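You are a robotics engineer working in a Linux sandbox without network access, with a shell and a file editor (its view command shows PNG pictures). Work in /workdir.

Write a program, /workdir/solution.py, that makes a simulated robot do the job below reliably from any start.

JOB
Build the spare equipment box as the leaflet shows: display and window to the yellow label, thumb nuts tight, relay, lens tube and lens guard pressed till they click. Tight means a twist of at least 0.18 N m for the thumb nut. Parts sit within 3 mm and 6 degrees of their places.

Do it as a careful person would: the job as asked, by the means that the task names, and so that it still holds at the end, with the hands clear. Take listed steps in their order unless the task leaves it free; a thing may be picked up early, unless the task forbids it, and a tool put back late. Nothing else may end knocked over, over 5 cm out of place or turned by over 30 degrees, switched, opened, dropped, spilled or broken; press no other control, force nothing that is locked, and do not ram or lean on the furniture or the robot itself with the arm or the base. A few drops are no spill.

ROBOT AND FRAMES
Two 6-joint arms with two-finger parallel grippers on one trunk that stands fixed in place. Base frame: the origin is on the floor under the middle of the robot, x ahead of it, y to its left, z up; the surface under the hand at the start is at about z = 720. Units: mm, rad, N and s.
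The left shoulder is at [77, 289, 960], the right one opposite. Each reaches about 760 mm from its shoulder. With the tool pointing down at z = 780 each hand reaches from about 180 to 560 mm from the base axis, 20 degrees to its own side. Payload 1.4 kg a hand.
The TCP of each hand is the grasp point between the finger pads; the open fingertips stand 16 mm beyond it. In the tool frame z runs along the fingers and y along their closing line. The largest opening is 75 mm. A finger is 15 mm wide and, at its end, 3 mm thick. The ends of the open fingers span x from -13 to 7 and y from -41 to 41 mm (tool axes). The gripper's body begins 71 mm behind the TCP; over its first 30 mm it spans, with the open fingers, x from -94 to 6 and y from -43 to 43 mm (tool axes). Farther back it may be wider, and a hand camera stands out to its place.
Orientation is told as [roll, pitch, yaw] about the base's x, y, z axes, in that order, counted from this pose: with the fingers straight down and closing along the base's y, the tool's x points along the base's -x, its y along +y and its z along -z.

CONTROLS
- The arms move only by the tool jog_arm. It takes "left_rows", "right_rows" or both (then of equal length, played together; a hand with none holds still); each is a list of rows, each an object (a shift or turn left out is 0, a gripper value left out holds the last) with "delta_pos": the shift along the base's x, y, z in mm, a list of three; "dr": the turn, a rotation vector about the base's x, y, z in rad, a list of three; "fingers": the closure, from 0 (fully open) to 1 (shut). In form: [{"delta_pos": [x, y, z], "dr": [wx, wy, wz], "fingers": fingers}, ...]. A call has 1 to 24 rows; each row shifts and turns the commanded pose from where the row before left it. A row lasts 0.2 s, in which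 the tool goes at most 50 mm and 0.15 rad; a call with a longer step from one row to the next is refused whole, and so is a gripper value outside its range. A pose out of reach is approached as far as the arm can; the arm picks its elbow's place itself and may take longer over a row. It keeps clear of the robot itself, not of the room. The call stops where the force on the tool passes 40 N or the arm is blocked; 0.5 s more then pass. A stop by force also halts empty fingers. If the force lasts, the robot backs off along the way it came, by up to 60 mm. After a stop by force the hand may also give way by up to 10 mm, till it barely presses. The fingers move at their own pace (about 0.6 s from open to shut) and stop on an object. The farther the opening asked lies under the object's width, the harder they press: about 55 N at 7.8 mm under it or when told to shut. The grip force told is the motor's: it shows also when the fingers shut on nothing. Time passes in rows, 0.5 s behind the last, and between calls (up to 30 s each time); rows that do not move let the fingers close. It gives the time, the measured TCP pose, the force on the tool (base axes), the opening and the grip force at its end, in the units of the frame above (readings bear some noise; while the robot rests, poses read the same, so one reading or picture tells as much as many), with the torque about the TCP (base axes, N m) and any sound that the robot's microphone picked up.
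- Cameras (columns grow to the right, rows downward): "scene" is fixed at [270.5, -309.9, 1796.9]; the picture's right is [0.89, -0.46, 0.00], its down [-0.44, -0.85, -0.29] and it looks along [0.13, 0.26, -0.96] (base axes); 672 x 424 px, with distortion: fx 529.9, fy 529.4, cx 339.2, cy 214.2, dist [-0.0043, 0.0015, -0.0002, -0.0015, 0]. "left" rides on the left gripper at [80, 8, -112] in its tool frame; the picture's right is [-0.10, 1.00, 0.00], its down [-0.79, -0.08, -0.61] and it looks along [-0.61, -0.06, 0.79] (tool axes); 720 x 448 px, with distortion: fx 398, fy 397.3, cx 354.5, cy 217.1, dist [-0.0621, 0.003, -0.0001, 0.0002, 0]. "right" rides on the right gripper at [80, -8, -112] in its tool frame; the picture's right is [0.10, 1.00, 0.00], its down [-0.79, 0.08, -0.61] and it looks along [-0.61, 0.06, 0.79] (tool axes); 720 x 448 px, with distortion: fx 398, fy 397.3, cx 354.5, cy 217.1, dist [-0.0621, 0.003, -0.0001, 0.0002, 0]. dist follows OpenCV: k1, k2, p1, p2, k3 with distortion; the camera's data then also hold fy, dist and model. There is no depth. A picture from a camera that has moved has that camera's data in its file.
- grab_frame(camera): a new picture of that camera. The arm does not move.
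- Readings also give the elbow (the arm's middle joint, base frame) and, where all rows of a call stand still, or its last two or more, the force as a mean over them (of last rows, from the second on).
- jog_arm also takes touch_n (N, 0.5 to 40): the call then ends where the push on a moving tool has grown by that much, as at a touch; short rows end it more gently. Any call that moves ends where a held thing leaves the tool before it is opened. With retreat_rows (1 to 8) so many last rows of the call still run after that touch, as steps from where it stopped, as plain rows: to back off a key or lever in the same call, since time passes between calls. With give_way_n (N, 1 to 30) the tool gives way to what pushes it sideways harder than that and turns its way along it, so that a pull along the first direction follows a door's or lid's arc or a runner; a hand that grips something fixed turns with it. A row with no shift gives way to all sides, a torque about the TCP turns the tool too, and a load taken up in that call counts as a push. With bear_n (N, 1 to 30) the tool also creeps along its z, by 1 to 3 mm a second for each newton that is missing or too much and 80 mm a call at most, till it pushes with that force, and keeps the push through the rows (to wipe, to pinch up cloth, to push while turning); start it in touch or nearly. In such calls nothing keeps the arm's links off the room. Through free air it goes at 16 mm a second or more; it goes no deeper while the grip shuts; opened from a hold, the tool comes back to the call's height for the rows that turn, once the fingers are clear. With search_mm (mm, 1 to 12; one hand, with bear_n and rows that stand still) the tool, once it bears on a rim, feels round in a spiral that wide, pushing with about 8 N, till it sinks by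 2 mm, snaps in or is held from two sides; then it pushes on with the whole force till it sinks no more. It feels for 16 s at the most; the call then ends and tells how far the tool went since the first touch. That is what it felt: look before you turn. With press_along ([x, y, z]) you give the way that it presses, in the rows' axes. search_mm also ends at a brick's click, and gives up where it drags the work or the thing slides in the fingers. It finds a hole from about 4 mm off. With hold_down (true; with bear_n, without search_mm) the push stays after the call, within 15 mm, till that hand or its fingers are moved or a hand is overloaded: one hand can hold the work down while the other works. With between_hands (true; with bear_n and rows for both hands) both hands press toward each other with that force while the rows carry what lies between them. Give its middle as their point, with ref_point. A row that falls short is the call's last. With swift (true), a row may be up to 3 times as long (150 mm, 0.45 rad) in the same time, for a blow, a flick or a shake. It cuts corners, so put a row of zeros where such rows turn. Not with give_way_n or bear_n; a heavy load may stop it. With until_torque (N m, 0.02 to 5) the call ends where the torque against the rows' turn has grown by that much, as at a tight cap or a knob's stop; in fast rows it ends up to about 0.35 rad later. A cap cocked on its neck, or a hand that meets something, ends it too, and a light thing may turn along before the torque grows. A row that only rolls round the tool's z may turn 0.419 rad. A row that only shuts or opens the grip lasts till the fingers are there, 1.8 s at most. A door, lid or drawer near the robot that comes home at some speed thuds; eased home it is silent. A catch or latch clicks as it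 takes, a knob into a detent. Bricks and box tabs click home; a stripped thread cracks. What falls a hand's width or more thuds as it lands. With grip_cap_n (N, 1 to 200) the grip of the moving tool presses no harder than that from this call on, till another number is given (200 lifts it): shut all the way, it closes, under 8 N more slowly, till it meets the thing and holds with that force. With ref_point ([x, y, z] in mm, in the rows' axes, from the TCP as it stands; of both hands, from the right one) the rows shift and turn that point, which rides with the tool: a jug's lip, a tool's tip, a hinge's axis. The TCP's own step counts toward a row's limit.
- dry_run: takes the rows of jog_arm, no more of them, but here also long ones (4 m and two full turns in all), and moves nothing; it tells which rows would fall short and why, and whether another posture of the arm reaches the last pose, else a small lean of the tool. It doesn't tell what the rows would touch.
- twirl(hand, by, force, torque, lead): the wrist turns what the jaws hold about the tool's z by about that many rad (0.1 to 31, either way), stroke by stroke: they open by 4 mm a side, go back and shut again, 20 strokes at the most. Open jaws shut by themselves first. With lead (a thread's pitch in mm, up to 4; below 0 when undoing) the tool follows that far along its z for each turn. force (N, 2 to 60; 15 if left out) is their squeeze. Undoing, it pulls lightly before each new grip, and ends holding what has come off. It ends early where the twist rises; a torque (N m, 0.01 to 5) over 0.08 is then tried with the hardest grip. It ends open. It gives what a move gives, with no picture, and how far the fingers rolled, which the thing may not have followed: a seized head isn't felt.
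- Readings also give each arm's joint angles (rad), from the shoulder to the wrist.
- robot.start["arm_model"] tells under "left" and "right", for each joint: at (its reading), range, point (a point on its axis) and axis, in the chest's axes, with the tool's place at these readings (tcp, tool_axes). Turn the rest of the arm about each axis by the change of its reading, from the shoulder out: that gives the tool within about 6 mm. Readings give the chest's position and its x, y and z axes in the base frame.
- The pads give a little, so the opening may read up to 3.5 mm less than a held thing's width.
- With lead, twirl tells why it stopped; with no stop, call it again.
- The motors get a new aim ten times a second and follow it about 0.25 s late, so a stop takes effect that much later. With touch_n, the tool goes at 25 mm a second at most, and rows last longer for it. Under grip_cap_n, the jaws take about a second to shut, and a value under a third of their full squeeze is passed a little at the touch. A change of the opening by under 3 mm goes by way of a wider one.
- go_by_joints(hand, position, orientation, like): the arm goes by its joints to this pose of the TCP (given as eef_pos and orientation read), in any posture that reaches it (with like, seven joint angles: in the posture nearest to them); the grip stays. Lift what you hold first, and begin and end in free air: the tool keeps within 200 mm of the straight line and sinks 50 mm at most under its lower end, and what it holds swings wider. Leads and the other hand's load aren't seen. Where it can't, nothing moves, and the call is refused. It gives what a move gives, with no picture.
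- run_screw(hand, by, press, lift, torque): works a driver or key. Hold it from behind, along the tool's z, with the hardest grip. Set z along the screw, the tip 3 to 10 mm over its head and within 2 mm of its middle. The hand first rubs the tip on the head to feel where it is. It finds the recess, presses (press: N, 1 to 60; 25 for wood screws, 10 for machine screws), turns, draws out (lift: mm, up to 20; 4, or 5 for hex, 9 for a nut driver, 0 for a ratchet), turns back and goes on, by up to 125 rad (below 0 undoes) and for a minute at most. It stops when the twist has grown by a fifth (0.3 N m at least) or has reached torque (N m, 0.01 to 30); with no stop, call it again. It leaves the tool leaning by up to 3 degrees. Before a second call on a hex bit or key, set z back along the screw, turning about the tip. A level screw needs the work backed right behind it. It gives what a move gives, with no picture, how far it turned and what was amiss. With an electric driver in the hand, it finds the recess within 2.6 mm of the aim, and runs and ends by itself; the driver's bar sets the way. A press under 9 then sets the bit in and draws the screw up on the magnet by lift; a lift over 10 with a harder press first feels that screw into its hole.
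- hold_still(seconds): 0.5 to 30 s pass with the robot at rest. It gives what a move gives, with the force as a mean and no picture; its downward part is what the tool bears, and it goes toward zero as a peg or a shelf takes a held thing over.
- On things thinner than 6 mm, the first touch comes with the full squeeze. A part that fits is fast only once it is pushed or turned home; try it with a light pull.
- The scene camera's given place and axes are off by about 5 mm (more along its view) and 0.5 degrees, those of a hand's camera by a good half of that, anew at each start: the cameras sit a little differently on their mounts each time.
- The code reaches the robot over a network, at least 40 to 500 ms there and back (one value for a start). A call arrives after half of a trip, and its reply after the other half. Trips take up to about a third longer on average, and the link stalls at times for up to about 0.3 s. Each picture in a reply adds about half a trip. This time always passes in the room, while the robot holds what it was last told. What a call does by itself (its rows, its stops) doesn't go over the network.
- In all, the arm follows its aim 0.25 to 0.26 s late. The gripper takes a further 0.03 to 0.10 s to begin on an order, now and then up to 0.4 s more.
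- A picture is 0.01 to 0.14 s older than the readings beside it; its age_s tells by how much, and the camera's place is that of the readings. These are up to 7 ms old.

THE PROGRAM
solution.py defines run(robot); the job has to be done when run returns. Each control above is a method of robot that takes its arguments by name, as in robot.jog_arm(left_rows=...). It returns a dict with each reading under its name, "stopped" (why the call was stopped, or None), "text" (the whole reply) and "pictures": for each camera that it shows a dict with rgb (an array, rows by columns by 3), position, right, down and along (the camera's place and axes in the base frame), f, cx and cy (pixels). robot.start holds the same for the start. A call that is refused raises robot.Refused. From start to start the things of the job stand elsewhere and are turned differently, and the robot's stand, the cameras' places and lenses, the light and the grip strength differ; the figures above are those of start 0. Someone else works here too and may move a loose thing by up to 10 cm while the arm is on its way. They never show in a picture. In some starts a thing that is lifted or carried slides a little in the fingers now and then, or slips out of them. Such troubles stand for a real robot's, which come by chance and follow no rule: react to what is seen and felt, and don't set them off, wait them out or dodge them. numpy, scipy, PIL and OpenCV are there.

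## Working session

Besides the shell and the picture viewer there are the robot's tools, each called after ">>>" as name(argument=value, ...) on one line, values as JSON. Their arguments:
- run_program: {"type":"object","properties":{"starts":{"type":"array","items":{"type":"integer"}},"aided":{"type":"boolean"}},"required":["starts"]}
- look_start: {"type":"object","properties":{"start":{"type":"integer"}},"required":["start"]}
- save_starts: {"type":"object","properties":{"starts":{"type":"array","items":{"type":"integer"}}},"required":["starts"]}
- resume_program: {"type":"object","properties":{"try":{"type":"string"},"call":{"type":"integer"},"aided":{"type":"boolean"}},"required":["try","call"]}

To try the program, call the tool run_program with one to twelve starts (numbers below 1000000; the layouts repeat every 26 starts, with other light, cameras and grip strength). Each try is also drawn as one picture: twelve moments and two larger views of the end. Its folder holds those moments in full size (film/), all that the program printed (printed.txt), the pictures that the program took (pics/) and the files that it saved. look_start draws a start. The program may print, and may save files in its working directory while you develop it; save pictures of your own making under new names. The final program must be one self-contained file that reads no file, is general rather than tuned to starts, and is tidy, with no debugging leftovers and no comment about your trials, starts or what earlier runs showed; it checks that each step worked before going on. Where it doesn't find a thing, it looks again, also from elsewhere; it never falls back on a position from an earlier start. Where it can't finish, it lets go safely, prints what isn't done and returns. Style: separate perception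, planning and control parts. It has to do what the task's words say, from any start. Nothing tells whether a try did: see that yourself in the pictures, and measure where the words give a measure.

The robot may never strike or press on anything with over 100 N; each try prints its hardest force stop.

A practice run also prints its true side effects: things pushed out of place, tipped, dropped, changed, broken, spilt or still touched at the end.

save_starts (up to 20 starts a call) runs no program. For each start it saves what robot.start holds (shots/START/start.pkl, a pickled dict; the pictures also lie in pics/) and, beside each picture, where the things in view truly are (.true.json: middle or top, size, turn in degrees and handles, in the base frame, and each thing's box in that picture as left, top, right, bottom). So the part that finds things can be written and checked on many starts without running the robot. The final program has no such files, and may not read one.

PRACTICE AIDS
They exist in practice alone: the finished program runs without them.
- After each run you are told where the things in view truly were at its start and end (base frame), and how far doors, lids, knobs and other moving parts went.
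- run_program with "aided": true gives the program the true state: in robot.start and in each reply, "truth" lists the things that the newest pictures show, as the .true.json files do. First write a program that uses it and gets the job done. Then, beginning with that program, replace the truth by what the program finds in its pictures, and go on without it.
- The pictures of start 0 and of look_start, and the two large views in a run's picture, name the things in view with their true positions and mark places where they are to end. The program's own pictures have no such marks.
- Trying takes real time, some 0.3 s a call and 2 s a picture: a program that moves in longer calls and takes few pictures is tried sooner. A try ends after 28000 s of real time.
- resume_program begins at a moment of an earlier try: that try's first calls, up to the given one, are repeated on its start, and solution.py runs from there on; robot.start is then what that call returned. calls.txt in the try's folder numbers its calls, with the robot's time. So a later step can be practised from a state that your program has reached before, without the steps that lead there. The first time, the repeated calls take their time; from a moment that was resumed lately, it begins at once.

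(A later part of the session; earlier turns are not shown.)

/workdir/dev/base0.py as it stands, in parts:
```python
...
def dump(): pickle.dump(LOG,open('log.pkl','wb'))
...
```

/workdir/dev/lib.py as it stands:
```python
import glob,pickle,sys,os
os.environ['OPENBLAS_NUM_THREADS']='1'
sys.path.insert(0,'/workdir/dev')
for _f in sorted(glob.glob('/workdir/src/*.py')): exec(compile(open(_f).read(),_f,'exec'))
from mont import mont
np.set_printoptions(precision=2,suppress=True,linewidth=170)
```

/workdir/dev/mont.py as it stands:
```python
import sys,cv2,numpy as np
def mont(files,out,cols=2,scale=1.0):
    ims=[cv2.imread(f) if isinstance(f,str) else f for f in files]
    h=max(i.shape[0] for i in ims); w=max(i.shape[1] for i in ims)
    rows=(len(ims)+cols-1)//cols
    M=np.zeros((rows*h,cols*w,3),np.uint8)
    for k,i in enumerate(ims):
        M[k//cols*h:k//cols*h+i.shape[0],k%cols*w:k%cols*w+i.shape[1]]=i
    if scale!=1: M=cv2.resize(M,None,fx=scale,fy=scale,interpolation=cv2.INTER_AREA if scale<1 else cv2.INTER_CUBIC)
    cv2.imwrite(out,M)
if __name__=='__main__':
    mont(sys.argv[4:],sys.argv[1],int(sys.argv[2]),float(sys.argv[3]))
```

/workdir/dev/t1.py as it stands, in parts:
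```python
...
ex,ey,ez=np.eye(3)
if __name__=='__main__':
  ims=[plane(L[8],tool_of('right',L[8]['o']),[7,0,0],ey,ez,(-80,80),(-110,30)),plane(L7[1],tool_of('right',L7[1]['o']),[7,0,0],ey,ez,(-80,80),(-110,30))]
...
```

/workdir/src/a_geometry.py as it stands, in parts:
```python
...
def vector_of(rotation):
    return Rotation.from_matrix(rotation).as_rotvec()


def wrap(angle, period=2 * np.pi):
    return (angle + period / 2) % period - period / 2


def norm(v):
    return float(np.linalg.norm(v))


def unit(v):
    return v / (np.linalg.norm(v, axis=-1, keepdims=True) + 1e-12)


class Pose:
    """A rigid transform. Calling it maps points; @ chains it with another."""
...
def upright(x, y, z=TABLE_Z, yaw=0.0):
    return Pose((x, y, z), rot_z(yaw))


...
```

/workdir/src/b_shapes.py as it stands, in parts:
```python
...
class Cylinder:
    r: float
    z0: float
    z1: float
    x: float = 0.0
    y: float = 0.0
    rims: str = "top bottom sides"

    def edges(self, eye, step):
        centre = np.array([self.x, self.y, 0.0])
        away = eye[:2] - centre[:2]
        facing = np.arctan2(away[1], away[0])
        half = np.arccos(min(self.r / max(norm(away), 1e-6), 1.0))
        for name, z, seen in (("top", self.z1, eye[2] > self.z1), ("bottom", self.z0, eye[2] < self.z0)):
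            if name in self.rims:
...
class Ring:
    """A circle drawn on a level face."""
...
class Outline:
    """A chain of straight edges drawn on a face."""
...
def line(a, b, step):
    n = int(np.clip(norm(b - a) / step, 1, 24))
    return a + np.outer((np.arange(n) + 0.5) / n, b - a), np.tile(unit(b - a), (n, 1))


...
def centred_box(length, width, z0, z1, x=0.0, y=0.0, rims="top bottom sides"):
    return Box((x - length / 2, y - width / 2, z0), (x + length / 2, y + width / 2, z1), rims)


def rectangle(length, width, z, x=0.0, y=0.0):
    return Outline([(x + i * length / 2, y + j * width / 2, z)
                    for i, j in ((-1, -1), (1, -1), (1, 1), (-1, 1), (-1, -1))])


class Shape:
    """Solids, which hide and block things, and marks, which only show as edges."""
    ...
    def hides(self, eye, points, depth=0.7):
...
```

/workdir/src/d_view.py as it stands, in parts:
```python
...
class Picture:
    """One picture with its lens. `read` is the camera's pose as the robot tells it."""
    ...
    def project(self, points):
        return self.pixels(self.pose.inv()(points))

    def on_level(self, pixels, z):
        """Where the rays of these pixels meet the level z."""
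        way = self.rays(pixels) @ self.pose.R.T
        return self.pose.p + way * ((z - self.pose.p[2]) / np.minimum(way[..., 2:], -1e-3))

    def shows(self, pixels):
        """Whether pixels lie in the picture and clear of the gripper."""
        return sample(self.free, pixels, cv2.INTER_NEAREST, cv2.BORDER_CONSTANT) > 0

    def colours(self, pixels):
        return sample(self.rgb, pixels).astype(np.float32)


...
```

View /workdir/view/m.png

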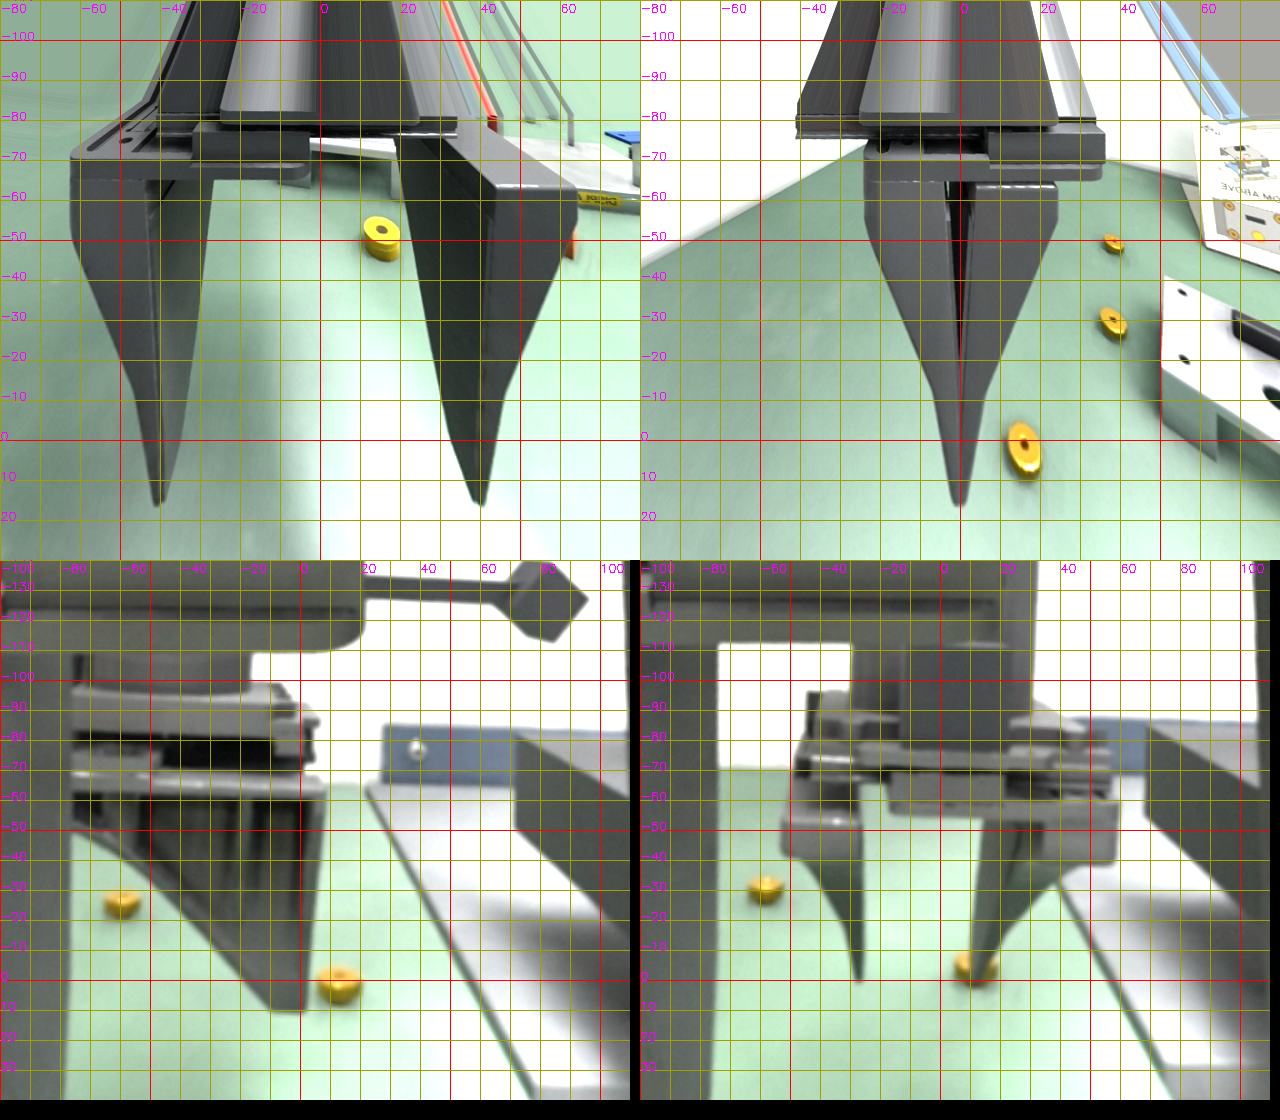

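```bash
cd /workdir
cat > src/c_parts.py <<'E'
# ======================================================================================
# Geometry: the gripper and the parts
# ======================================================================================

CAMERA_AT = {"left": (80.0, 8.0, -112.0), "right": (80.0, -8.0, -112.0)}
FULL_OPENING = 75.0
FINGER_TIP = 16.0
# Sections of a finger along the tool's z: z, its far side in x, its thickness.
FINGER = np.array([[16, -6, 2.2], [8, -13, 3.2], [0, -20, 4.3], [-12, -32, 6.7], [-30, -50, 14.7],
                   [-50, -85, 24], [-66, -94, 24]], float)
FINGER_FRONT = 7.0


def finger_pieces(opening):
    """The corners of the convex pieces that make up both fingers, in the tool's frame."""
    for side, (a, b) in itertools.product((-1, 1), zip(FINGER, FINGER[1:])):
        yield np.array([(x, side * (opening / 2 + y), z) for z, far, thick in (a, b)
                        for x in (FINGER_FRONT, far) for y in (0, thick)])


SHAPES = {
    "damper": Shape([Cylinder(10, 0, 15)], [Ring(3.7, 15)]),
    "sleeve": Shape([Cylinder(7, 0, 46)], [Ring(3.6, 46)]),
    "nut": Shape([Cylinder(13, 6, 15), Cylinder(6, 0, 6, rims="")], [Ring(3.2, 15)]),
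    "cell": Shape([Cylinder(7, 0, 32), Cylinder(2.6, 32, 33.5, rims="top")]),
    "drier": Shape([Cylinder(9, 0, 34)]),
    "plate": Shape([centred_box(140, 104, 0, 3)]),
    "bracket": Shape([centred_box(200, 105, 0, 14)]),
    "gauge": Shape([centred_box(70, 40, 0, 35), Cylinder(4.5, 35, 43)]),
    "hood": Shape([centred_box(147, 116, 0, 52, rims="top")]),
}


E
cat > src/e_fit.py <<'E'
# ======================================================================================
# Perception: fitting shapes to edges
# ======================================================================================

DIRECTIONS = 8


def mask_gripper(picture, mount, margin=3):
    """Marks what the hand's own fingers and body cover. mount: the camera in the tool's frame."""
    free = np.ones_like(picture.free)
    body = np.array([(x, y, z) for x in (8, -94) for y in (-45, 45) for z in (-74, -85)], float)
    rack = np.array([(x, y, z) for x in (8, -94) for y in (-38, 38) for z in (-64, -75)], float)
    for piece in [*finger_pieces(picture.opening), body, rack]:
        corners = picture.pixels(mount.inv()(piece))
        cv2.fillConvexPoly(free, cv2.convexHull(np.round(corners).astype(np.int32)), 0)
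    free[[0, -1]] = free[:, [0, -1]] = 0
    picture.free = cv2.erode(free, np.ones((2 * margin + 1,) * 2, np.uint8))


def edge_maps(picture):
    """For each of some directions, how clearly an edge with that normal shows at each pixel (0 to 255)."""
    if getattr(picture, "maps", None) is None:
        image = cv2.GaussianBlur(picture.rgb.astype(np.float32), (0, 0), 0.8)
        gx, gy = cv2.Sobel(image, -1, 1, 0, scale=1 / 8), cv2.Sobel(image, -1, 0, 1, scale=1 / 8)
        xx, xy, yy = ((a * b).mean(2) for a, b in ((gx, gx), (gx, gy), (gy, gy)))
        floor = 1.0 + 0.012 * image.mean(2) + 0.5 * cv2.blur(np.sqrt(xx + yy), (15, 15))
        layers = []
        for a in np.arange(DIRECTIONS) * np.pi / DIRECTIONS:
            across = xx * np.cos(a) ** 2 + 2 * xy * np.cos(a) * np.sin(a) + yy * np.sin(a) ** 2
            clear = np.maximum(across - 4 * (xx + yy - across), 0)
            layers.append((255 * clear / (clear + floor ** 2) * picture.free).astype(np.uint8))
        picture.maps = np.array(layers)
    return picture.maps


@dataclass
class Edges:
    """Edge points of placed shapes as one picture should show them."""
    points: np.ndarray
    pixels: np.ndarray
    normals: np.ndarray
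    group: np.ndarray

    def __len__(self):
        return len(self.points)


def expected_edges(picture, placed, blockers=(), spacing=4.0):
    """placed and blockers are lists of (shape, pose); both hide edges, only the first gives some."""
    eye, points, ways, groups = picture.pose.p, [], [], []
    for number, (shape, pose) in enumerate(placed):
        local_eye = pose.inv()(eye)
        p, way, group = shape.edges(local_eye, spacing * norm(local_eye - shape.middle) / picture.focal[0])
        points.append(pose(p))
        ways.append(way @ pose.R.T)
        groups.append(group + 1000 * number)
    points, ways, groups = np.vstack(points), np.vstack(ways), np.concatenate(groups)
    pixels = picture.project(points)
    keep = picture.shows(pixels) & (picture.pose.inv()(points)[:, 2] > 30)
    for shape, pose in [*placed, *blockers]:
        back = pose.inv()
        near = keep & (np.linalg.norm(np.cross(unit(points - eye), pose(shape.middle) - eye), axis=1) < shape.reach)
        if near.any():
            keep[near] = ~shape.hides(back(eye), back(points[near]))
    points, pixels = points[keep], pixels[keep]
    along = unit(picture.project(points + 0.3 * ways[keep]) - pixels)
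    return Edges(points, pixels, along[:, ::-1] * (1, -1), groups[keep])


def pixel_rates(picture, points, centre):
    """How the pixels of points move with a twist of them about centre: an array n x 2 x 6."""
    base = picture.project(points)
    shift = np.stack([(picture.project(points + 0.05 * e) - base) / 0.05 for e in np.eye(3)], -1)
    return np.concatenate([shift, np.cross((points - centre)[:, None], shift)], -1)


def edge_support(picture, pixels, normals, slack=0):
    """The clearness (0 to 1) of edges at pixels (... x n x 2), each within slack pixels."""
    maps = edge_maps(picture)
    if slack:
        maps = np.array([cv2.blur(cv2.dilate(m, np.ones((slack + 1,) * 2, np.uint8)), (slack + 1,) * 2) for m in maps])
    layer = np.round(np.arctan2(normals[..., 1], normals[..., 0]) / np.pi * DIRECTIONS).astype(int) % DIRECTIONS
    u = np.clip(pixels[..., 0] + 0.5, 0, maps.shape[2] - 1).astype(int)
    v = np.clip(pixels[..., 1] + 0.5, 0, maps.shape[1] - 1).astype(int)
    return maps[layer, v, u] / 255.0


def edge_candidates(picture, edges, reach, most=4):
    """Looks along each normal. Gives the offsets of the clearest steps in colour and their weights."""
    offsets = np.arange(-reach - 1.5, reach + 1.6, 0.5)
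    normal = edges.normals[:, None, None]
    grid = (edges.pixels[:, None, None] + offsets[:, None, None] * normal
            + np.array([-1.2, 0, 1.2])[:, None] * normal[..., ::-1] * (1, -1))
    profile = picture.colours(grid).mean(2)
    step = np.sqrt(((profile[:, 3:] - profile[:, :-3]) ** 2).mean(2))
    step = (step[:, 1:] + step[:, :-1]) / 2
    floor = 2.5 + 0.03 * profile[:, 2:-2].mean(2)
    a, b, c = step[:, :-2], step[:, 1:-1], step[:, 2:]
    strongest = cv2.dilate(step, np.ones((1, 11), np.uint8))[:, 1:-1]
    weight = (b >= a) * (b > c) * b ** 2 / (b ** 2 + floor[:, 1:-1] ** 2) * np.minimum(1.6 * b / (strongest + 1e-6), 1) ** 2
    weight = weight * picture.shows(grid[:, 3:-3, 1])
    place = offsets[3:-3] + 0.25 * (a - c) / np.minimum(a - 2 * b + c, -1e-6)
    best = np.argsort(-weight, 1)[:, :most]
    weight = np.take_along_axis(weight, best, 1)
    return np.take_along_axis(place, best, 1) * (weight > 0), weight


def settle(rates, offsets, weights, start, widths, pull):
    """Robust least squares for rates @ x = one of each row's offsets, with a unit prior about -pull."""
    x = start
    for width in widths:
        miss = offsets - (rates @ x)[:, None]
        share = weights * np.exp(-0.5 * (miss / width) ** 2)
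        pick = share.argmax(1)[:, None]
        w = np.take_along_axis(share, pick, 1)[:, 0]
        target = np.take_along_axis(offsets, pick, 1)[:, 0]
        information = (rates.T * w) @ rates / max(width, 1.0) ** 2 + np.eye(len(x))
        x = np.linalg.solve(information, (rates.T * w) @ target / max(width, 1.0) ** 2 - pull)
    share = (weights * np.exp(-0.5 * ((offsets - (rates @ x)[:, None]) / widths[-1]) ** 2)).max(1)
    return x, share, information


@dataclass
class Fit:
    """move carries the shapes from where they were expected to where they are seen."""
    move: Pose
    score: float
    count: int
    spread: np.ndarray = None
    edges: Edges = None
    share: np.ndarray = None


def fit_edges(picture, placed, centre, freedom, blockers=(), search=True, spacing=4.0):
    """Moves the placed shapes as one onto the picture's edges.

    freedom (6 x k) holds the twists about centre that are one standard deviation each."""
    total, move, fit = np.zeros(freedom.shape[1]), Pose(), Fit(Pose(), 0.0, 0)
    for stage in ("search", "rough", "fine", "fine")[0 if search else 1:]:
        edges = expected_edges(picture, [(s, move @ p) for s, p in placed], blockers, spacing)
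        if len(edges) < 6:
            return Fit(Pose(), 0.0, len(edges))
        rates = pixel_rates(picture, edges.points, centre + freedom[:3] @ total) @ freedom
        if stage == "search":
            total = search_edges(picture, edges, rates)
        else:
            reach, widths = (5, (2.5, 2, 1.5, 1.2, 1, 0.8)) if stage == "rough" else (2.5, (1, 0.8, 0.7, 0.7))
            step, share, information = settle((edges.normals[:, :, None] * rates).sum(1),
                                              *edge_candidates(picture, edges, reach), 0 * total, widths, total)
            total = total + step
            fit = Fit(move, float(share.mean()), len(edges), freedom @ np.linalg.solve(information, freedom.T), edges, share)
        move = fit.move = Pose().moved(freedom @ total, centre)
    return fit


def search_edges(picture, edges, rates):
    """The best of many trial moves, drawn ever closer round the best ones so far."""
    draw = np.random.default_rng(0)
    some = draw.permutation(len(edges))[:160]
    pixels, normals, rates = edges.pixels[some], edges.normals[some], rates[some]
    k = rates.shape[2]
    wide = np.sqrt((rates ** 2).sum(1).mean(0))
    if norm(wide) < 2.0:
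        return np.zeros(k)
    trials = np.vstack([np.zeros(k), 1.3 * draw.normal(size=(int(np.clip(25 * norm(wide) ** 1.5, 200, 4000)), k))])
    for slack, radius in ((4, 3.0), (4, 1.5), (2, 0.8), (2, 0)):
        moved = pixels + np.einsum("nak,tk->tna", rates, trials)
        value = edge_support(picture, moved, normals, slack).mean(1) - 0.004 * (trials ** 2).sum(1)
        best = trials[np.argsort(-value)[:12]]
        trials = np.vstack([best, best.repeat(40, 0) + draw.normal(size=(480, k)) * np.minimum(radius / wide, 0.6)])
    return best[0]


def freedom_of(shift, turn):
    """Independent shifts (mm) and turns (degrees) about the base's axes, as standard deviations."""
    sizes = np.concatenate([np.broadcast_to(shift, 3), np.radians(np.broadcast_to(turn, 3))])
    return np.diag(sizes)[:, sizes > 0]


E
cat > dev/util.py <<'E'
NAMES={'stud bracket':'bracket','damper':'damper','spacer sleeve':'sleeve','carrier plate':'plate','spare gauge':'gauge','backup cell':'cell','drier cartridge':'drier','hood':'hood','thumb nut':'nut','relay':'relay','lens tube':'tube','lens guard':'guard'}
def nominal_mount(side):
    s=1 if side=='left' else -1
    right=np.array([-0.10*s,1,0]); along=np.array([-0.61,-0.06*s,0.79]); down=np.array([-0.79,-0.08*s,-0.61])
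    return Pose(CAMERA_AT[side],Rotation.from_matrix(np.array([right,down,along]).T).as_matrix())
def truth_of(L):
    T={}
    for l in L:
        for t in l['truth'] or []: T[(t['name'],tuple(t['centre']))]=t
    return [(NAMES[t['name']],upright(t['centre'][0],t['centre'][1],t['foot_top_z'][0],np.radians(t['yaw']))) for t in T.values()]
def pic_of(l):
    P=Picture(l['pic'],l['cam'],l['opening'])
    if l['cam']!='scene': mask_gripper(P,nominal_mount(l['cam']))
    return P
def draw(P,placed,z=1,blockers=(),gain=1.3,col=(0,0,255),im=None):
    if im is None:
        im=cv2.resize(cv2.convertScaleAbs(P.rgb[...,::-1].copy(),alpha=gain),None,fx=z,fy=z,interpolation=cv2.INTER_CUBIC)
    if placed:
      e=expected_edges(P,placed,blockers,spacing=3 if z>1 else 4)
      for u in e.pixels: cv2.circle(im,(int(((u[0]+.5)*z-.5)*16),int(((u[1]+.5)*z-.5)*16)),10 if z<3 else 16,col,-1,cv2.LINE_AA,4)
    return im
def true_pose(P,truth,verbose=False):
    placed=[(SHAPES[n],p) for n,p in truth if n in SHAPES]
    f=fit_edges(P,placed,P.pose.p,freedom_of(8,3.0))
    P.pose=f.move.inv()@P.pose
    f=fit_edges(P,placed,P.on_level(P.centre-[0,100],720),freedom_of(5,1.5))
    P.pose=f.move.inv()@P.pose
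    return f
E
echo "exec(open('/workdir/dev/util.py').read())" >> dev/lib.py
cat > dev/t2.py <<'E'
exec(open('/workdir/dev/lib.py').read())
import time
L=pickle.load(open('runs/007_start13/log.pkl','rb')); T=truth_of(L)
ims=[]
for l in L[1:]:
    t=time.time()
    P=pic_of(l); f=true_pose(P,T); M=nominal_mount(l['cam']).inv()
    A=P.pose@M; B=P.read@M
    print(l['cam'],f'{f.score:.2f}',f.count,'dTCP',A.p-B.p,'drot',np.degrees(vector_of(A.R@B.R.T)),'tool',np.degrees(vector_of(B.R.T@A.R)),f'{time.time()-t:.1f}s')
    im=draw(P,[(SHAPES[n],p) for n,p in T]); im[P.free==0]//=2; im[P.free==0,0]+=60; ims.append(im)
mont([ims[k] for k in (2,3,8,14)],'view/m.png',2,1)
E
python3 dev/t2.py
```

```text
right 0.54 290 dTCP [-5.39  0.28 -6.13] drot [-0.57 -3.3   1.76] tool [-1.4  -3.05 -1.76] 0.8s
right 0.71 582 dTCP [ 1.22  3.14 -0.97] drot [ 0.37 -1.47  1.67] tool [-0.22 -1.5  -1.67] 0.6s
right 0.61 481 dTCP [-2.04  8.   -0.66] drot [ 0.39 -0.87  1.94] tool [ 0.35 -0.89 -1.94] 0.6s
right 0.63 561 dTCP [ 0.9   5.17 -4.82] drot [ 0.45 -1.02  1.75] tool [-0.02 -1.11 -1.75] 0.7s
right 0.62 302 dTCP [ 0.14  3.13 -3.24] drot [ 0.73 -1.45  1.74] tool [ 0.96 -1.3  -1.74] 0.6s
right 0.72 416 dTCP [-2.32  6.88 -1.93] drot [ 0.3  -0.57  1.91] tool [ 0.64 -0.03 -1.91] 0.6s
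right 0.57 624 dTCP [-0.22  1.42 -3.08] drot [ 0.24 -1.34  1.96] tool [-1.13 -0.76 -1.96] 0.6s
right 0.65 411 dTCP [ 1.53  4.23 -2.51] drot [ 0.39 -0.94  1.61] tool [ 0.21 -1.   -1.6 ] 0.7s
right 0.61 496 dTCP [1.82 5.64 0.07] drot [-0.51 -0.99  1.85] tool [ 0.14 -0.63 -2.06] 0.7s
right 0.72 301 dTCP [-2.16  3.44 -6.77] drot [ 1.28 -2.67  1.52] tool [ 0.6  -2.96 -1.4 ] 0.7s
right 0.72 436 dTCP [-1.17  6.85 -2.96] drot [ 0.23 -0.77  1.86] tool [ 0.53 -0.36 -1.92] 0.6s
left 0.70 166 dTCP [ 6.1  -0.14 -3.36] drot [-2.78  1.72 -2.03] tool [1.32 3.   2.02] 0.5s
left 0.48 456 dTCP [ 2.1   4.05 -4.33] drot [-0.65  2.36 -1.64] tool [0.88 2.3  1.62] 0.6s
left 0.62 477 dTCP [ 5.96  8.96 -6.68] drot [ 1.39  2.31 -1.88] tool [0.68 2.62 1.86] 0.6s
left 0.61 677 dTCP [ 8.07 13.35 -7.16] drot [ 1.64  2.32 -1.8 ] tool [-0.61  2.78  1.78] 0.7s
left 0.73 250 dTCP [ 4.28 -1.86 -6.74] drot [-1.15  2.68 -1.78] tool [2.9  0.21 1.79] 0.6s
left 0.50 424 dTCP [-0.37  2.75 -9.08] drot [ 0.53  2.54 -1.73] tool [ 2.53 -0.55  1.73] 0.6s
left 0.58 575 dTCP [-0.73 12.36 -5.99] drot [ 0.56  2.99 -1.93] tool [-2.52  1.7   1.93] 0.7s
left 0.66 429 dTCP [ 6.47  9.52 -6.16] drot [ 0.94  2.73 -1.63] tool [0.76 2.79 1.63] 0.5s
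left 0.46 601 dTCP [ 5.07  8.39 -9.59] drot [ 1.42  2.41 -2.02] tool [0.72 2.79 1.9 ] 0.6s
left 0.73 280 dTCP [ 5.84  7.03 -4.36] drot [ 0.08  2.86 -1.45] tool [0.82 2.55 1.75] 0.7s
left 0.47 318 dTCP [ 6.85  5.09 -6.19] drot [ 2.77  3.29 -2.34] tool [2.96 3.3  2.07] 0.6s
```

View /workdir/view/m.png

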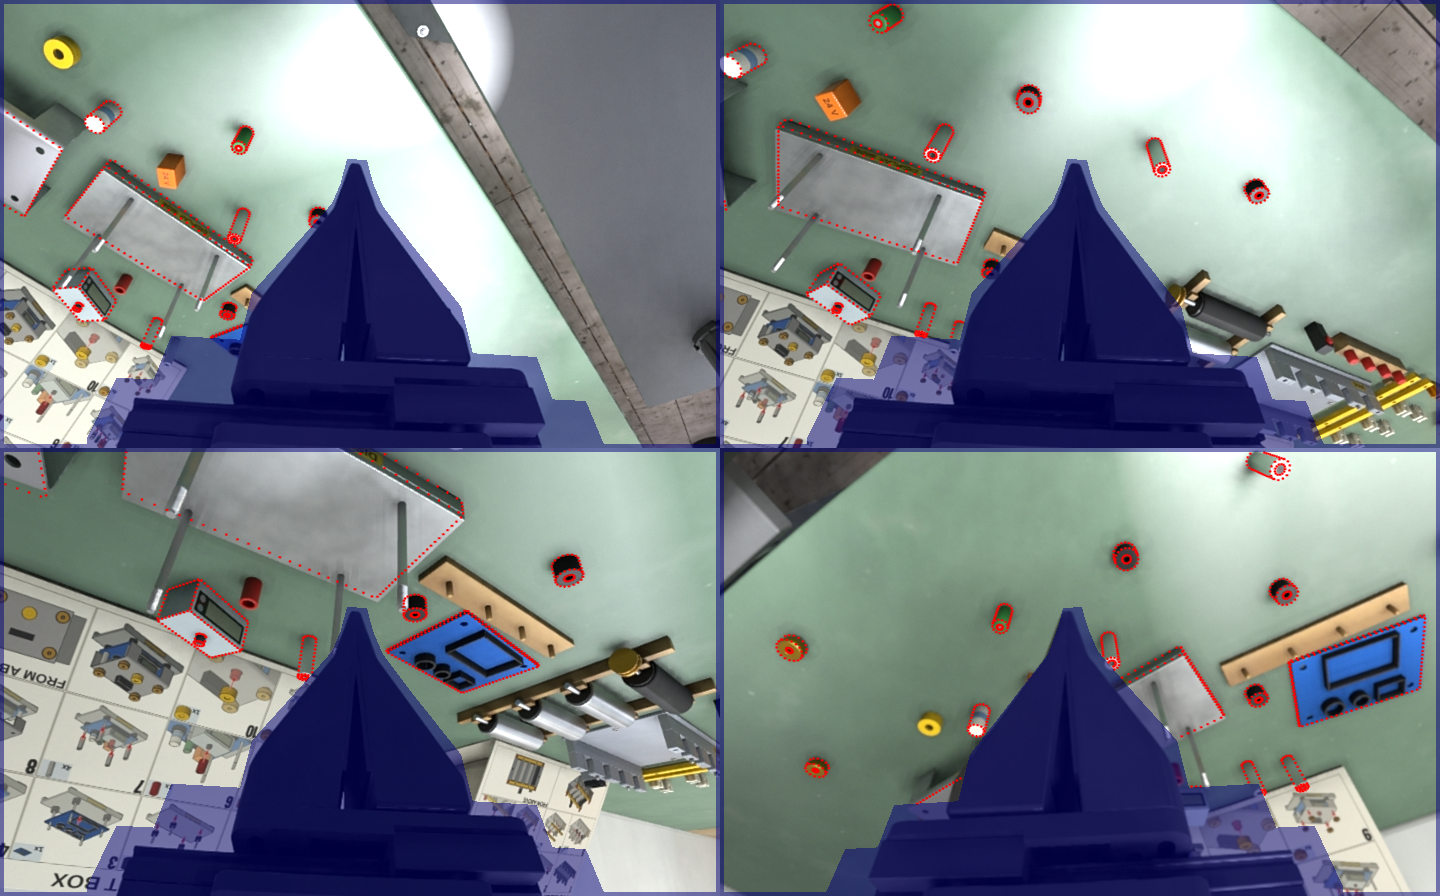

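```bash
cd /workdir; cat >> dev/util.py <<'E'
def plane(P,T,o,a,b,ra,rb,s=4,gain=1.5,grid=10):
    A,B=np.meshgrid(np.arange(*ra,1/s),np.arange(*rb,1/s))
    X=T(np.array(o)+A[...,None]*np.array(a)+B[...,None]*np.array(b))
    im=cv2.convertScaleAbs(P.colours(P.project(X))[...,::-1].copy(),alpha=gain); ov=im.copy()
    for x in range(ra[0],ra[1],grid): cv2.line(ov,(int((x-ra[0])*s),0),(int((x-ra[0])*s),2000),(0,0,255) if x%50==0 else (0,255,255),1)
    for x in range(rb[0],rb[1],grid): cv2.line(ov,(0,int((x-rb[0])*s)),(2000,int((x-rb[0])*s)),(0,0,255) if x%50==0 else (0,255,255),1)
    im=cv2.addWeighted(im,0.6,ov,0.4,0)
    for x in range(ra[0],ra[1],2*grid): cv2.putText(im,str(x),(int((x-ra[0])*s),12),0,0.4,(255,0,255),1)
    for x in range(rb[0],rb[1],grid): cv2.putText(im,str(x),(0,int((x-rb[0])*s)),0,0.4,(255,0,255),1)
    return im
ex,ey,ez=np.eye(3)
E
cat > dev/t3.py <<'E'
exec(open('/workdir/dev/lib.py').read())
L=pickle.load(open('runs/008_start13/log.pkl','rb')); T=truth_of(L); D=dict(T)
def P_(k):
    P=pic_of(L[k]); f=true_pose(P,T); print(k,f.score,f.count); return P
ims=[plane(P_(23),D['plate'],[0,0,15],ex,ey,(-80,80),(-70,70)),
plane(P_(25),D['plate'],[0,0,3],ex,ey,(-80,80),(-70,70)),
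plane(P_(16),D['hood'],[0,0,52],ex,ey,(-80,80),(-70,70)),
plane(P_(4),D['hood'],[0,-58,0],ex,-ez,(-80,80),(-80,20)),
plane(P_(13),D['bracket'],[0,-52.5,0],ex,-ez,(-110,50),(-110,20)),
plane(P_(12),D['bracket'],[0,0,14],ex,ey,(-110,50),(-70,70))]
mont(ims,'view/m.png',3,1)
E
python3 dev/t3.py
```

```text
23 0.6233968837347124 269
25 0.5412512638527092 276
16 0.49347150230917036 178
4 0.5611610653384222 344
13 0.5194412890890309 606
12 0.6202593953728076 478
```

View /workdir/view/m.png

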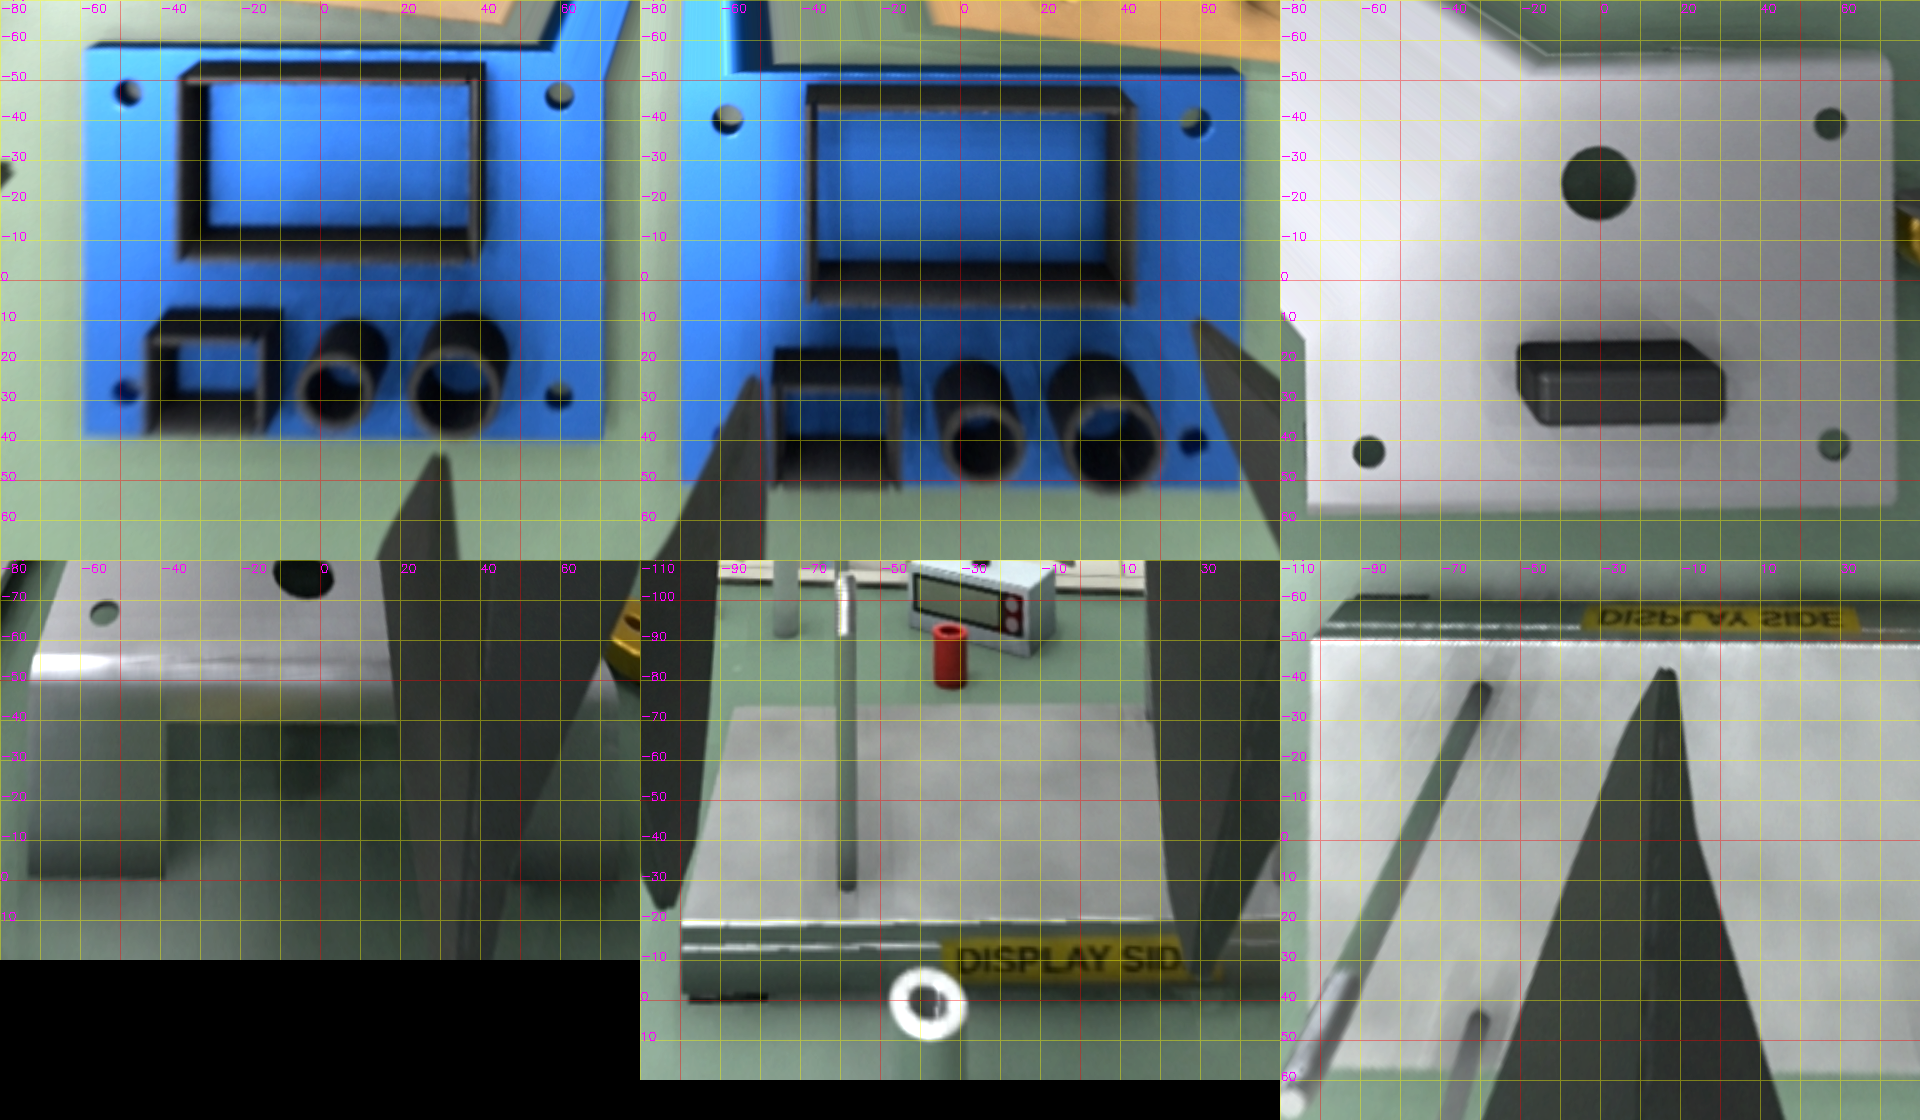

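```bash
cd /workdir; cat > dev/dims.py <<'E'
exec(open('/workdir/dev/lib.py').read())
import scipy.sparse as sp, scipy.sparse.linalg as spl
PAR=dict(dr=10,dh=15,di=3.7,sr=7,sh=46,si=3.6,nr=13,n0=6,nh=15,ni=3.2,cr=7,ch=32,cb=2.6,cbh=33.5,yr=9,yh=34,
 pl=140,pw=104,pt=3,hx=58,hy=40,hr=4,gy=-27,gl=76,gw=46,gh=14.5,gli=72,gwi=42,rx=-30,ry=27,rl=30,rw=24,rh=14.5,rli=26,rwi=20,cx=3,cy=28,cR=9.7,cRi=7.8,cH=14.5,yx=33,yy=28,yR=11.7,yRi=9.8,yH=14.5,
 bl=200,bw=103,bh=20,b0=1.5,sx=58,sy=40,st=3,sH=102,Gl=70,Gw=40,Gh=35,Gr=4.5,GH=43,
 Hl=147,Hw=116,Hh=54,Hx=58,Hy=40,Hr=4,By=-26,Br=9,Al=46,Aw=14,Ay=22,AH=70,Wx=39,Wh=39,
 Rl=24,Rw=18,Rh=28,tr=7,th=26,ti=5,ur=13,uh=14,ui=4.7)
def models(p):
    p=type('P',(),p); C=[(i,j) for i in(-1,1) for j in(-1,1)]
    return dict(damper=Shape([Cylinder(p.dr,0,p.dh)],[Ring(p.di,p.dh)]),sleeve=Shape([Cylinder(p.sr,0,p.sh)],[Ring(p.si,p.sh)]),
    nut=Shape([Cylinder(p.nr,p.n0,p.nh)],[Ring(p.ni,p.nh)]),cell=Shape([Cylinder(p.cr,0,p.ch),Cylinder(p.cb,p.ch,p.cbh,rims='top')]),drier=Shape([Cylinder(p.yr,0,p.yh)]),
    plate=Shape([centred_box(p.pl,p.pw,0,p.pt,rims='top bottom'),centred_box(p.gl,p.gw,p.pt,p.gh,0,p.gy),centred_box(p.rl,p.rw,p.pt,p.rh,p.rx,p.ry),Cylinder(p.cR,p.pt,p.cH,p.cx,p.cy),Cylinder(p.yR,p.pt,p.yH,p.yx,p.yy)],
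      [Ring(p.hr,p.pt,i*p.hx,j*p.hy) for i,j in C]+[rectangle(p.gli,p.gwi,p.gh,0,p.gy),rectangle(p.rli,p.rwi,p.rh,p.rx,p.ry),Ring(p.cRi,p.cH,p.cx,p.cy),Ring(p.yRi,p.yH,p.yx,p.yy)]),
    bracket=Shape([centred_box(p.bl,p.bw,p.b0,p.bh,rims='top')]+[Cylinder(p.st,p.bh,p.sH,i*p.sx,j*p.sy) for i,j in C]),
    gauge=Shape([centred_box(p.Gl,p.Gw,0,p.Gh),Cylinder(p.Gr,p.Gh,p.GH)]),
    hood=Shape([centred_box(p.Hl,p.Hw,0,p.Hh,rims='top'),centred_box(p.Al,p.Aw,p.Hh,p.AH,0,p.Ay)],[Ring(p.Hr,p.Hh,i*p.Hx,j*p.Hy) for i,j in C]+[Ring(p.Br,p.Hh,0,p.By),Outline([(-p.Wx,-58,0),(-p.Wx,-58,p.Wh),(p.Wx,-58,p.Wh),(p.Wx,-58,0)])]),
    relay=Shape([centred_box(p.Rl,p.Rw,0,p.Rh)]),tube=Shape([Cylinder(p.tr,0,p.th)],[Ring(p.ti,p.th)]),guard=Shape([Cylinder(p.ur,0,p.uh)],[Ring(p.ui,p.uh)]))
if __name__=='__main__':
  SHAPES.update(models(PAR))
  scenes=[]
  for fs in (['007_start13','008_start13'],['007_start0'],['007_start19'],['007_start7']):
    L=[l for f in fs for l in pickle.load(open(f'runs/{f}/log.pkl','rb')) if l['cam']!='scene' and l['tag']!='grip']; T=truth_of(L); Ps=[]
    for l in L:
        P=pic_of(l); f=true_pose(P,T); P.maps=None
        if f.score>0.45 and f.count>200: Ps.append(P)
    T=[[n,p,p,1] for n,p in T]
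    if len(fs)==2:
        for n,xy,k in (('relay',(452,-125),24),('guard',(436,-265),26),('tube',(672,-48),43)):
            P=pic_of(L[k]); true_pose(P,[(t[0],t[1]) for t in T])
            fs_=[(fit_edges(P,[(SHAPES[n],upright(*xy,yaw=y))],np.array([*xy,720]),freedom_of([8,8,0],[0,0,15 if n=='relay' else 0])),y) for y in (np.arange(0,3.1,0.5) if n=='relay' else [0])]
            f,y=max(fs_,key=lambda a:a[0].score); q=f.move@upright(*xy,yaw=y); print(n,q.p,q.yaw,f.score); T.append([n,q,q,0])
    scenes.append((T,Ps)); print(len(Ps))
  names=list(PAR); P0=dict(PAR)
  for it in range(8):
    M=models(PAR); dM={k:models({**PAR,k:PAR[k]+0.002}) for k in names}
    uses={n:[k for k in names if repr((dM[k][n].solids,dM[k][n].marks))!=repr((M[n].solids,M[n].marks))] for n in M}
    rows=[];rhs=[];nv=len(names); I=[];J=[];V=[];R=0; slots=[]; stats={}
    def add(cols,A,b):
        global R
        I.append(np.repeat(np.arange(len(b))+R,len(cols))); J.append(np.tile(cols,len(b))); V.append(A.ravel()); rhs.append(b); R+=len(b)
    for T,Ps in scenes:
        o0=nv; nv+=3*len(T); c0=nv; nv+=6*len(Ps); slots.append((o0,c0))
        for a,t in enumerate(T):
            w=np.array([3,3,200.])*(1 if t[3] else 0.01); add(o0+3*a+np.arange(3),np.diag(w),w*np.array([*(t[2].p-t[1].p)[:2],wrap(t[2].yaw-t[1].yaw)]))
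        for b,P in enumerate(Ps):
            add(c0+6*b+np.arange(6),np.diag([.1,.1,.1,30,30,30]),np.zeros(6))
            allp=[(M[t[0]],t[1]) for t in T]
            for a,t in enumerate(T):
                n,pose=t[:2]; eye=pose.inv()(P.pose.p); dist=norm(eye)
                if dist>420: continue
                step=4*dist/398; p,w,g=M[n].edges(eye,step); X=pose(p); uv=P.project(X); keep=P.shows(uv)
                if keep.sum()<10: continue
                for s_,p_ in allp: keep&=~s_.hides(p_.inv()(P.pose.p),p_.inv()(X))
                if keep.sum()<10: continue
                al=unit(P.project(X+0.3*w@pose.R.T)-uv); N=al[:,::-1]*(1,-1)
                e=Edges(X[keep],uv[keep],N[keep],g[keep]); off,wt=edge_candidates(P,e,4)
                sg=[2,1.5,1.2,1,.8,.7,.6,.6][it]; sh=wt*np.exp(-.5*(off/sg)**2); k=sh.argmax(1); off=off[np.arange(len(k)),k]; sh=sh.max(1)
                A=[];cols=[]
                for q in uses[n]:
                    p2=dM[q][n].edges(eye,step)[0]
                    if p2.shape!=p.shape: continue
                    A.append(((P.project(pose(p2))-uv)*N).sum(1)[keep]/0.002); cols.append(names.index(q))
                ro=(e.normals[:,:,None]*pixel_rates(P,e.points,pose.p)).sum(1)[:,[0,1,5]]
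                rc=-(e.normals[:,:,None]*pixel_rates(P,e.points,P.pose.p)).sum(1)
                s=np.sqrt(sh); add(np.r_[cols,o0+3*a+np.arange(3),c0+6*b+np.arange(6)].astype(int),np.c_[np.array(A).T,ro,rc]*s[:,None],off*s)
                stats.setdefault(n,[]).append(sh.mean())
    add(np.arange(len(names)),np.eye(len(names))*1.0,np.zeros(len(names)))
    A=sp.csr_matrix((np.concatenate(V),(np.concatenate(I),np.concatenate(J))),shape=(R,nv)); H=(A.T@A).toarray(); x=np.linalg.solve(H,A.T@np.concatenate(rhs))*1.4
    for k,q in enumerate(names): PAR[q]+=x[k]
    for (T,Ps),(o0,c0) in zip(scenes,slots):
        for a,t in enumerate(T): d=x[o0+3*a:][:3]; t[1]=t[1].moved(np.array([d[0],d[1],0,0,0,d[2]]),t[1].p)
        for b,P in enumerate(Ps): P.pose=P.pose.moved(x[c0+6*b:][:6],P.pose.p)
  print({n:round(np.mean(v),2) for n,v in stats.items()})
  print(' '.join(f'{k}={PAR[k]:.1f}' for k in names))
  pickle.dump((PAR,[([(t[0],t[1].p,t[1].R) for t in T],[(P.camera,P.read.p,P.read.R,P.pose.p,P.pose.R) for P in Ps]) for T,Ps in scenes]),open('dev/dims.pkl','wb'))
  M=models(PAR); T,Ps=scenes[0]; n=len(Ps)
  mont([draw(P,[(M[t[0]],t[1]) for t in T],z=1.4) for P in (Ps[-2],Ps[-5],Ps[-20],Ps[-11])],'view/m.png',2,1)
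E
time python3 dev/dims.py
```

```text
relay [ 458.93 -130.89  720.  ] 0.7617600123053895 0.7122011413385652
guard [ 444.79 -272.49  720.  ] 0.0 0.8010746973678345
tube [664.22 -58.58 720.  ] 0.0 0.5158774960566026
44
22
21
22
{'nut': np.float64(0.68), 'sleeve': np.float64(0.71), 'damper': np.float64(0.87), 'cell': np.float64(0.78), 'drier': np.float64(0.7), 'hood': np.float64(0.63), 'relay': np.float64(0.74), 'guard': np.float64(0.79), 'bracket': np.float64(0.76), 'gauge': np.float64(0.65), 'tube': np.float64(0.83), 'plate': np.float64(0.76)}
dr=9.9 dh=14.7 di=3.4 sr=6.9 sh=45.5 si=3.4 nr=12.4 n0=4.5 nh=13.9 ni=3.2 cr=6.8 ch=31.1 cb=2.3 cbh=32.7 yr=8.8 yh=32.8 pl=139.8 pw=103.8 pt=4.4 hx=58.0 hy=40.0 hr=3.5 gy=-25.8 gl=77.0 gw=46.7 gh=13.4 gli=74.5 gwi=43.9 rx=-30.9 ry=29.3 rl=30.7 rw=24.6 rh=13.1 rli=30.6 rwi=24.6 cx=3.0 cy=29.3 cR=9.8 cRi=7.2 cH=14.6 yx=33.1 yy=29.2 yR=11.7 yRi=9.2 yH=14.6 bl=199.6 bw=104.7 bh=19.3 b0=1.5 sx=58.0 sy=40.0 st=2.6 sH=101.6 Gl=69.3 Gw=38.7 Gh=35.4 Gr=4.7 GH=41.5 Hl=147.2 Hw=112.3 Hh=49.6 Hx=58.0 Hy=40.0 Hr=3.9 By=-26.1 Br=9.2 Al=43.6 Aw=14.6 Ay=21.4 AH=66.9 Wx=38.9 Wh=38.4 Rl=23.1 Rw=17.3 Rh=30.1 tr=7.8 th=23.8 ti=5.0 ur=12.9 uh=13.2 ui=4.8
real	2m20.345s
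user	2m16.094s
sys	0m3.231s
```

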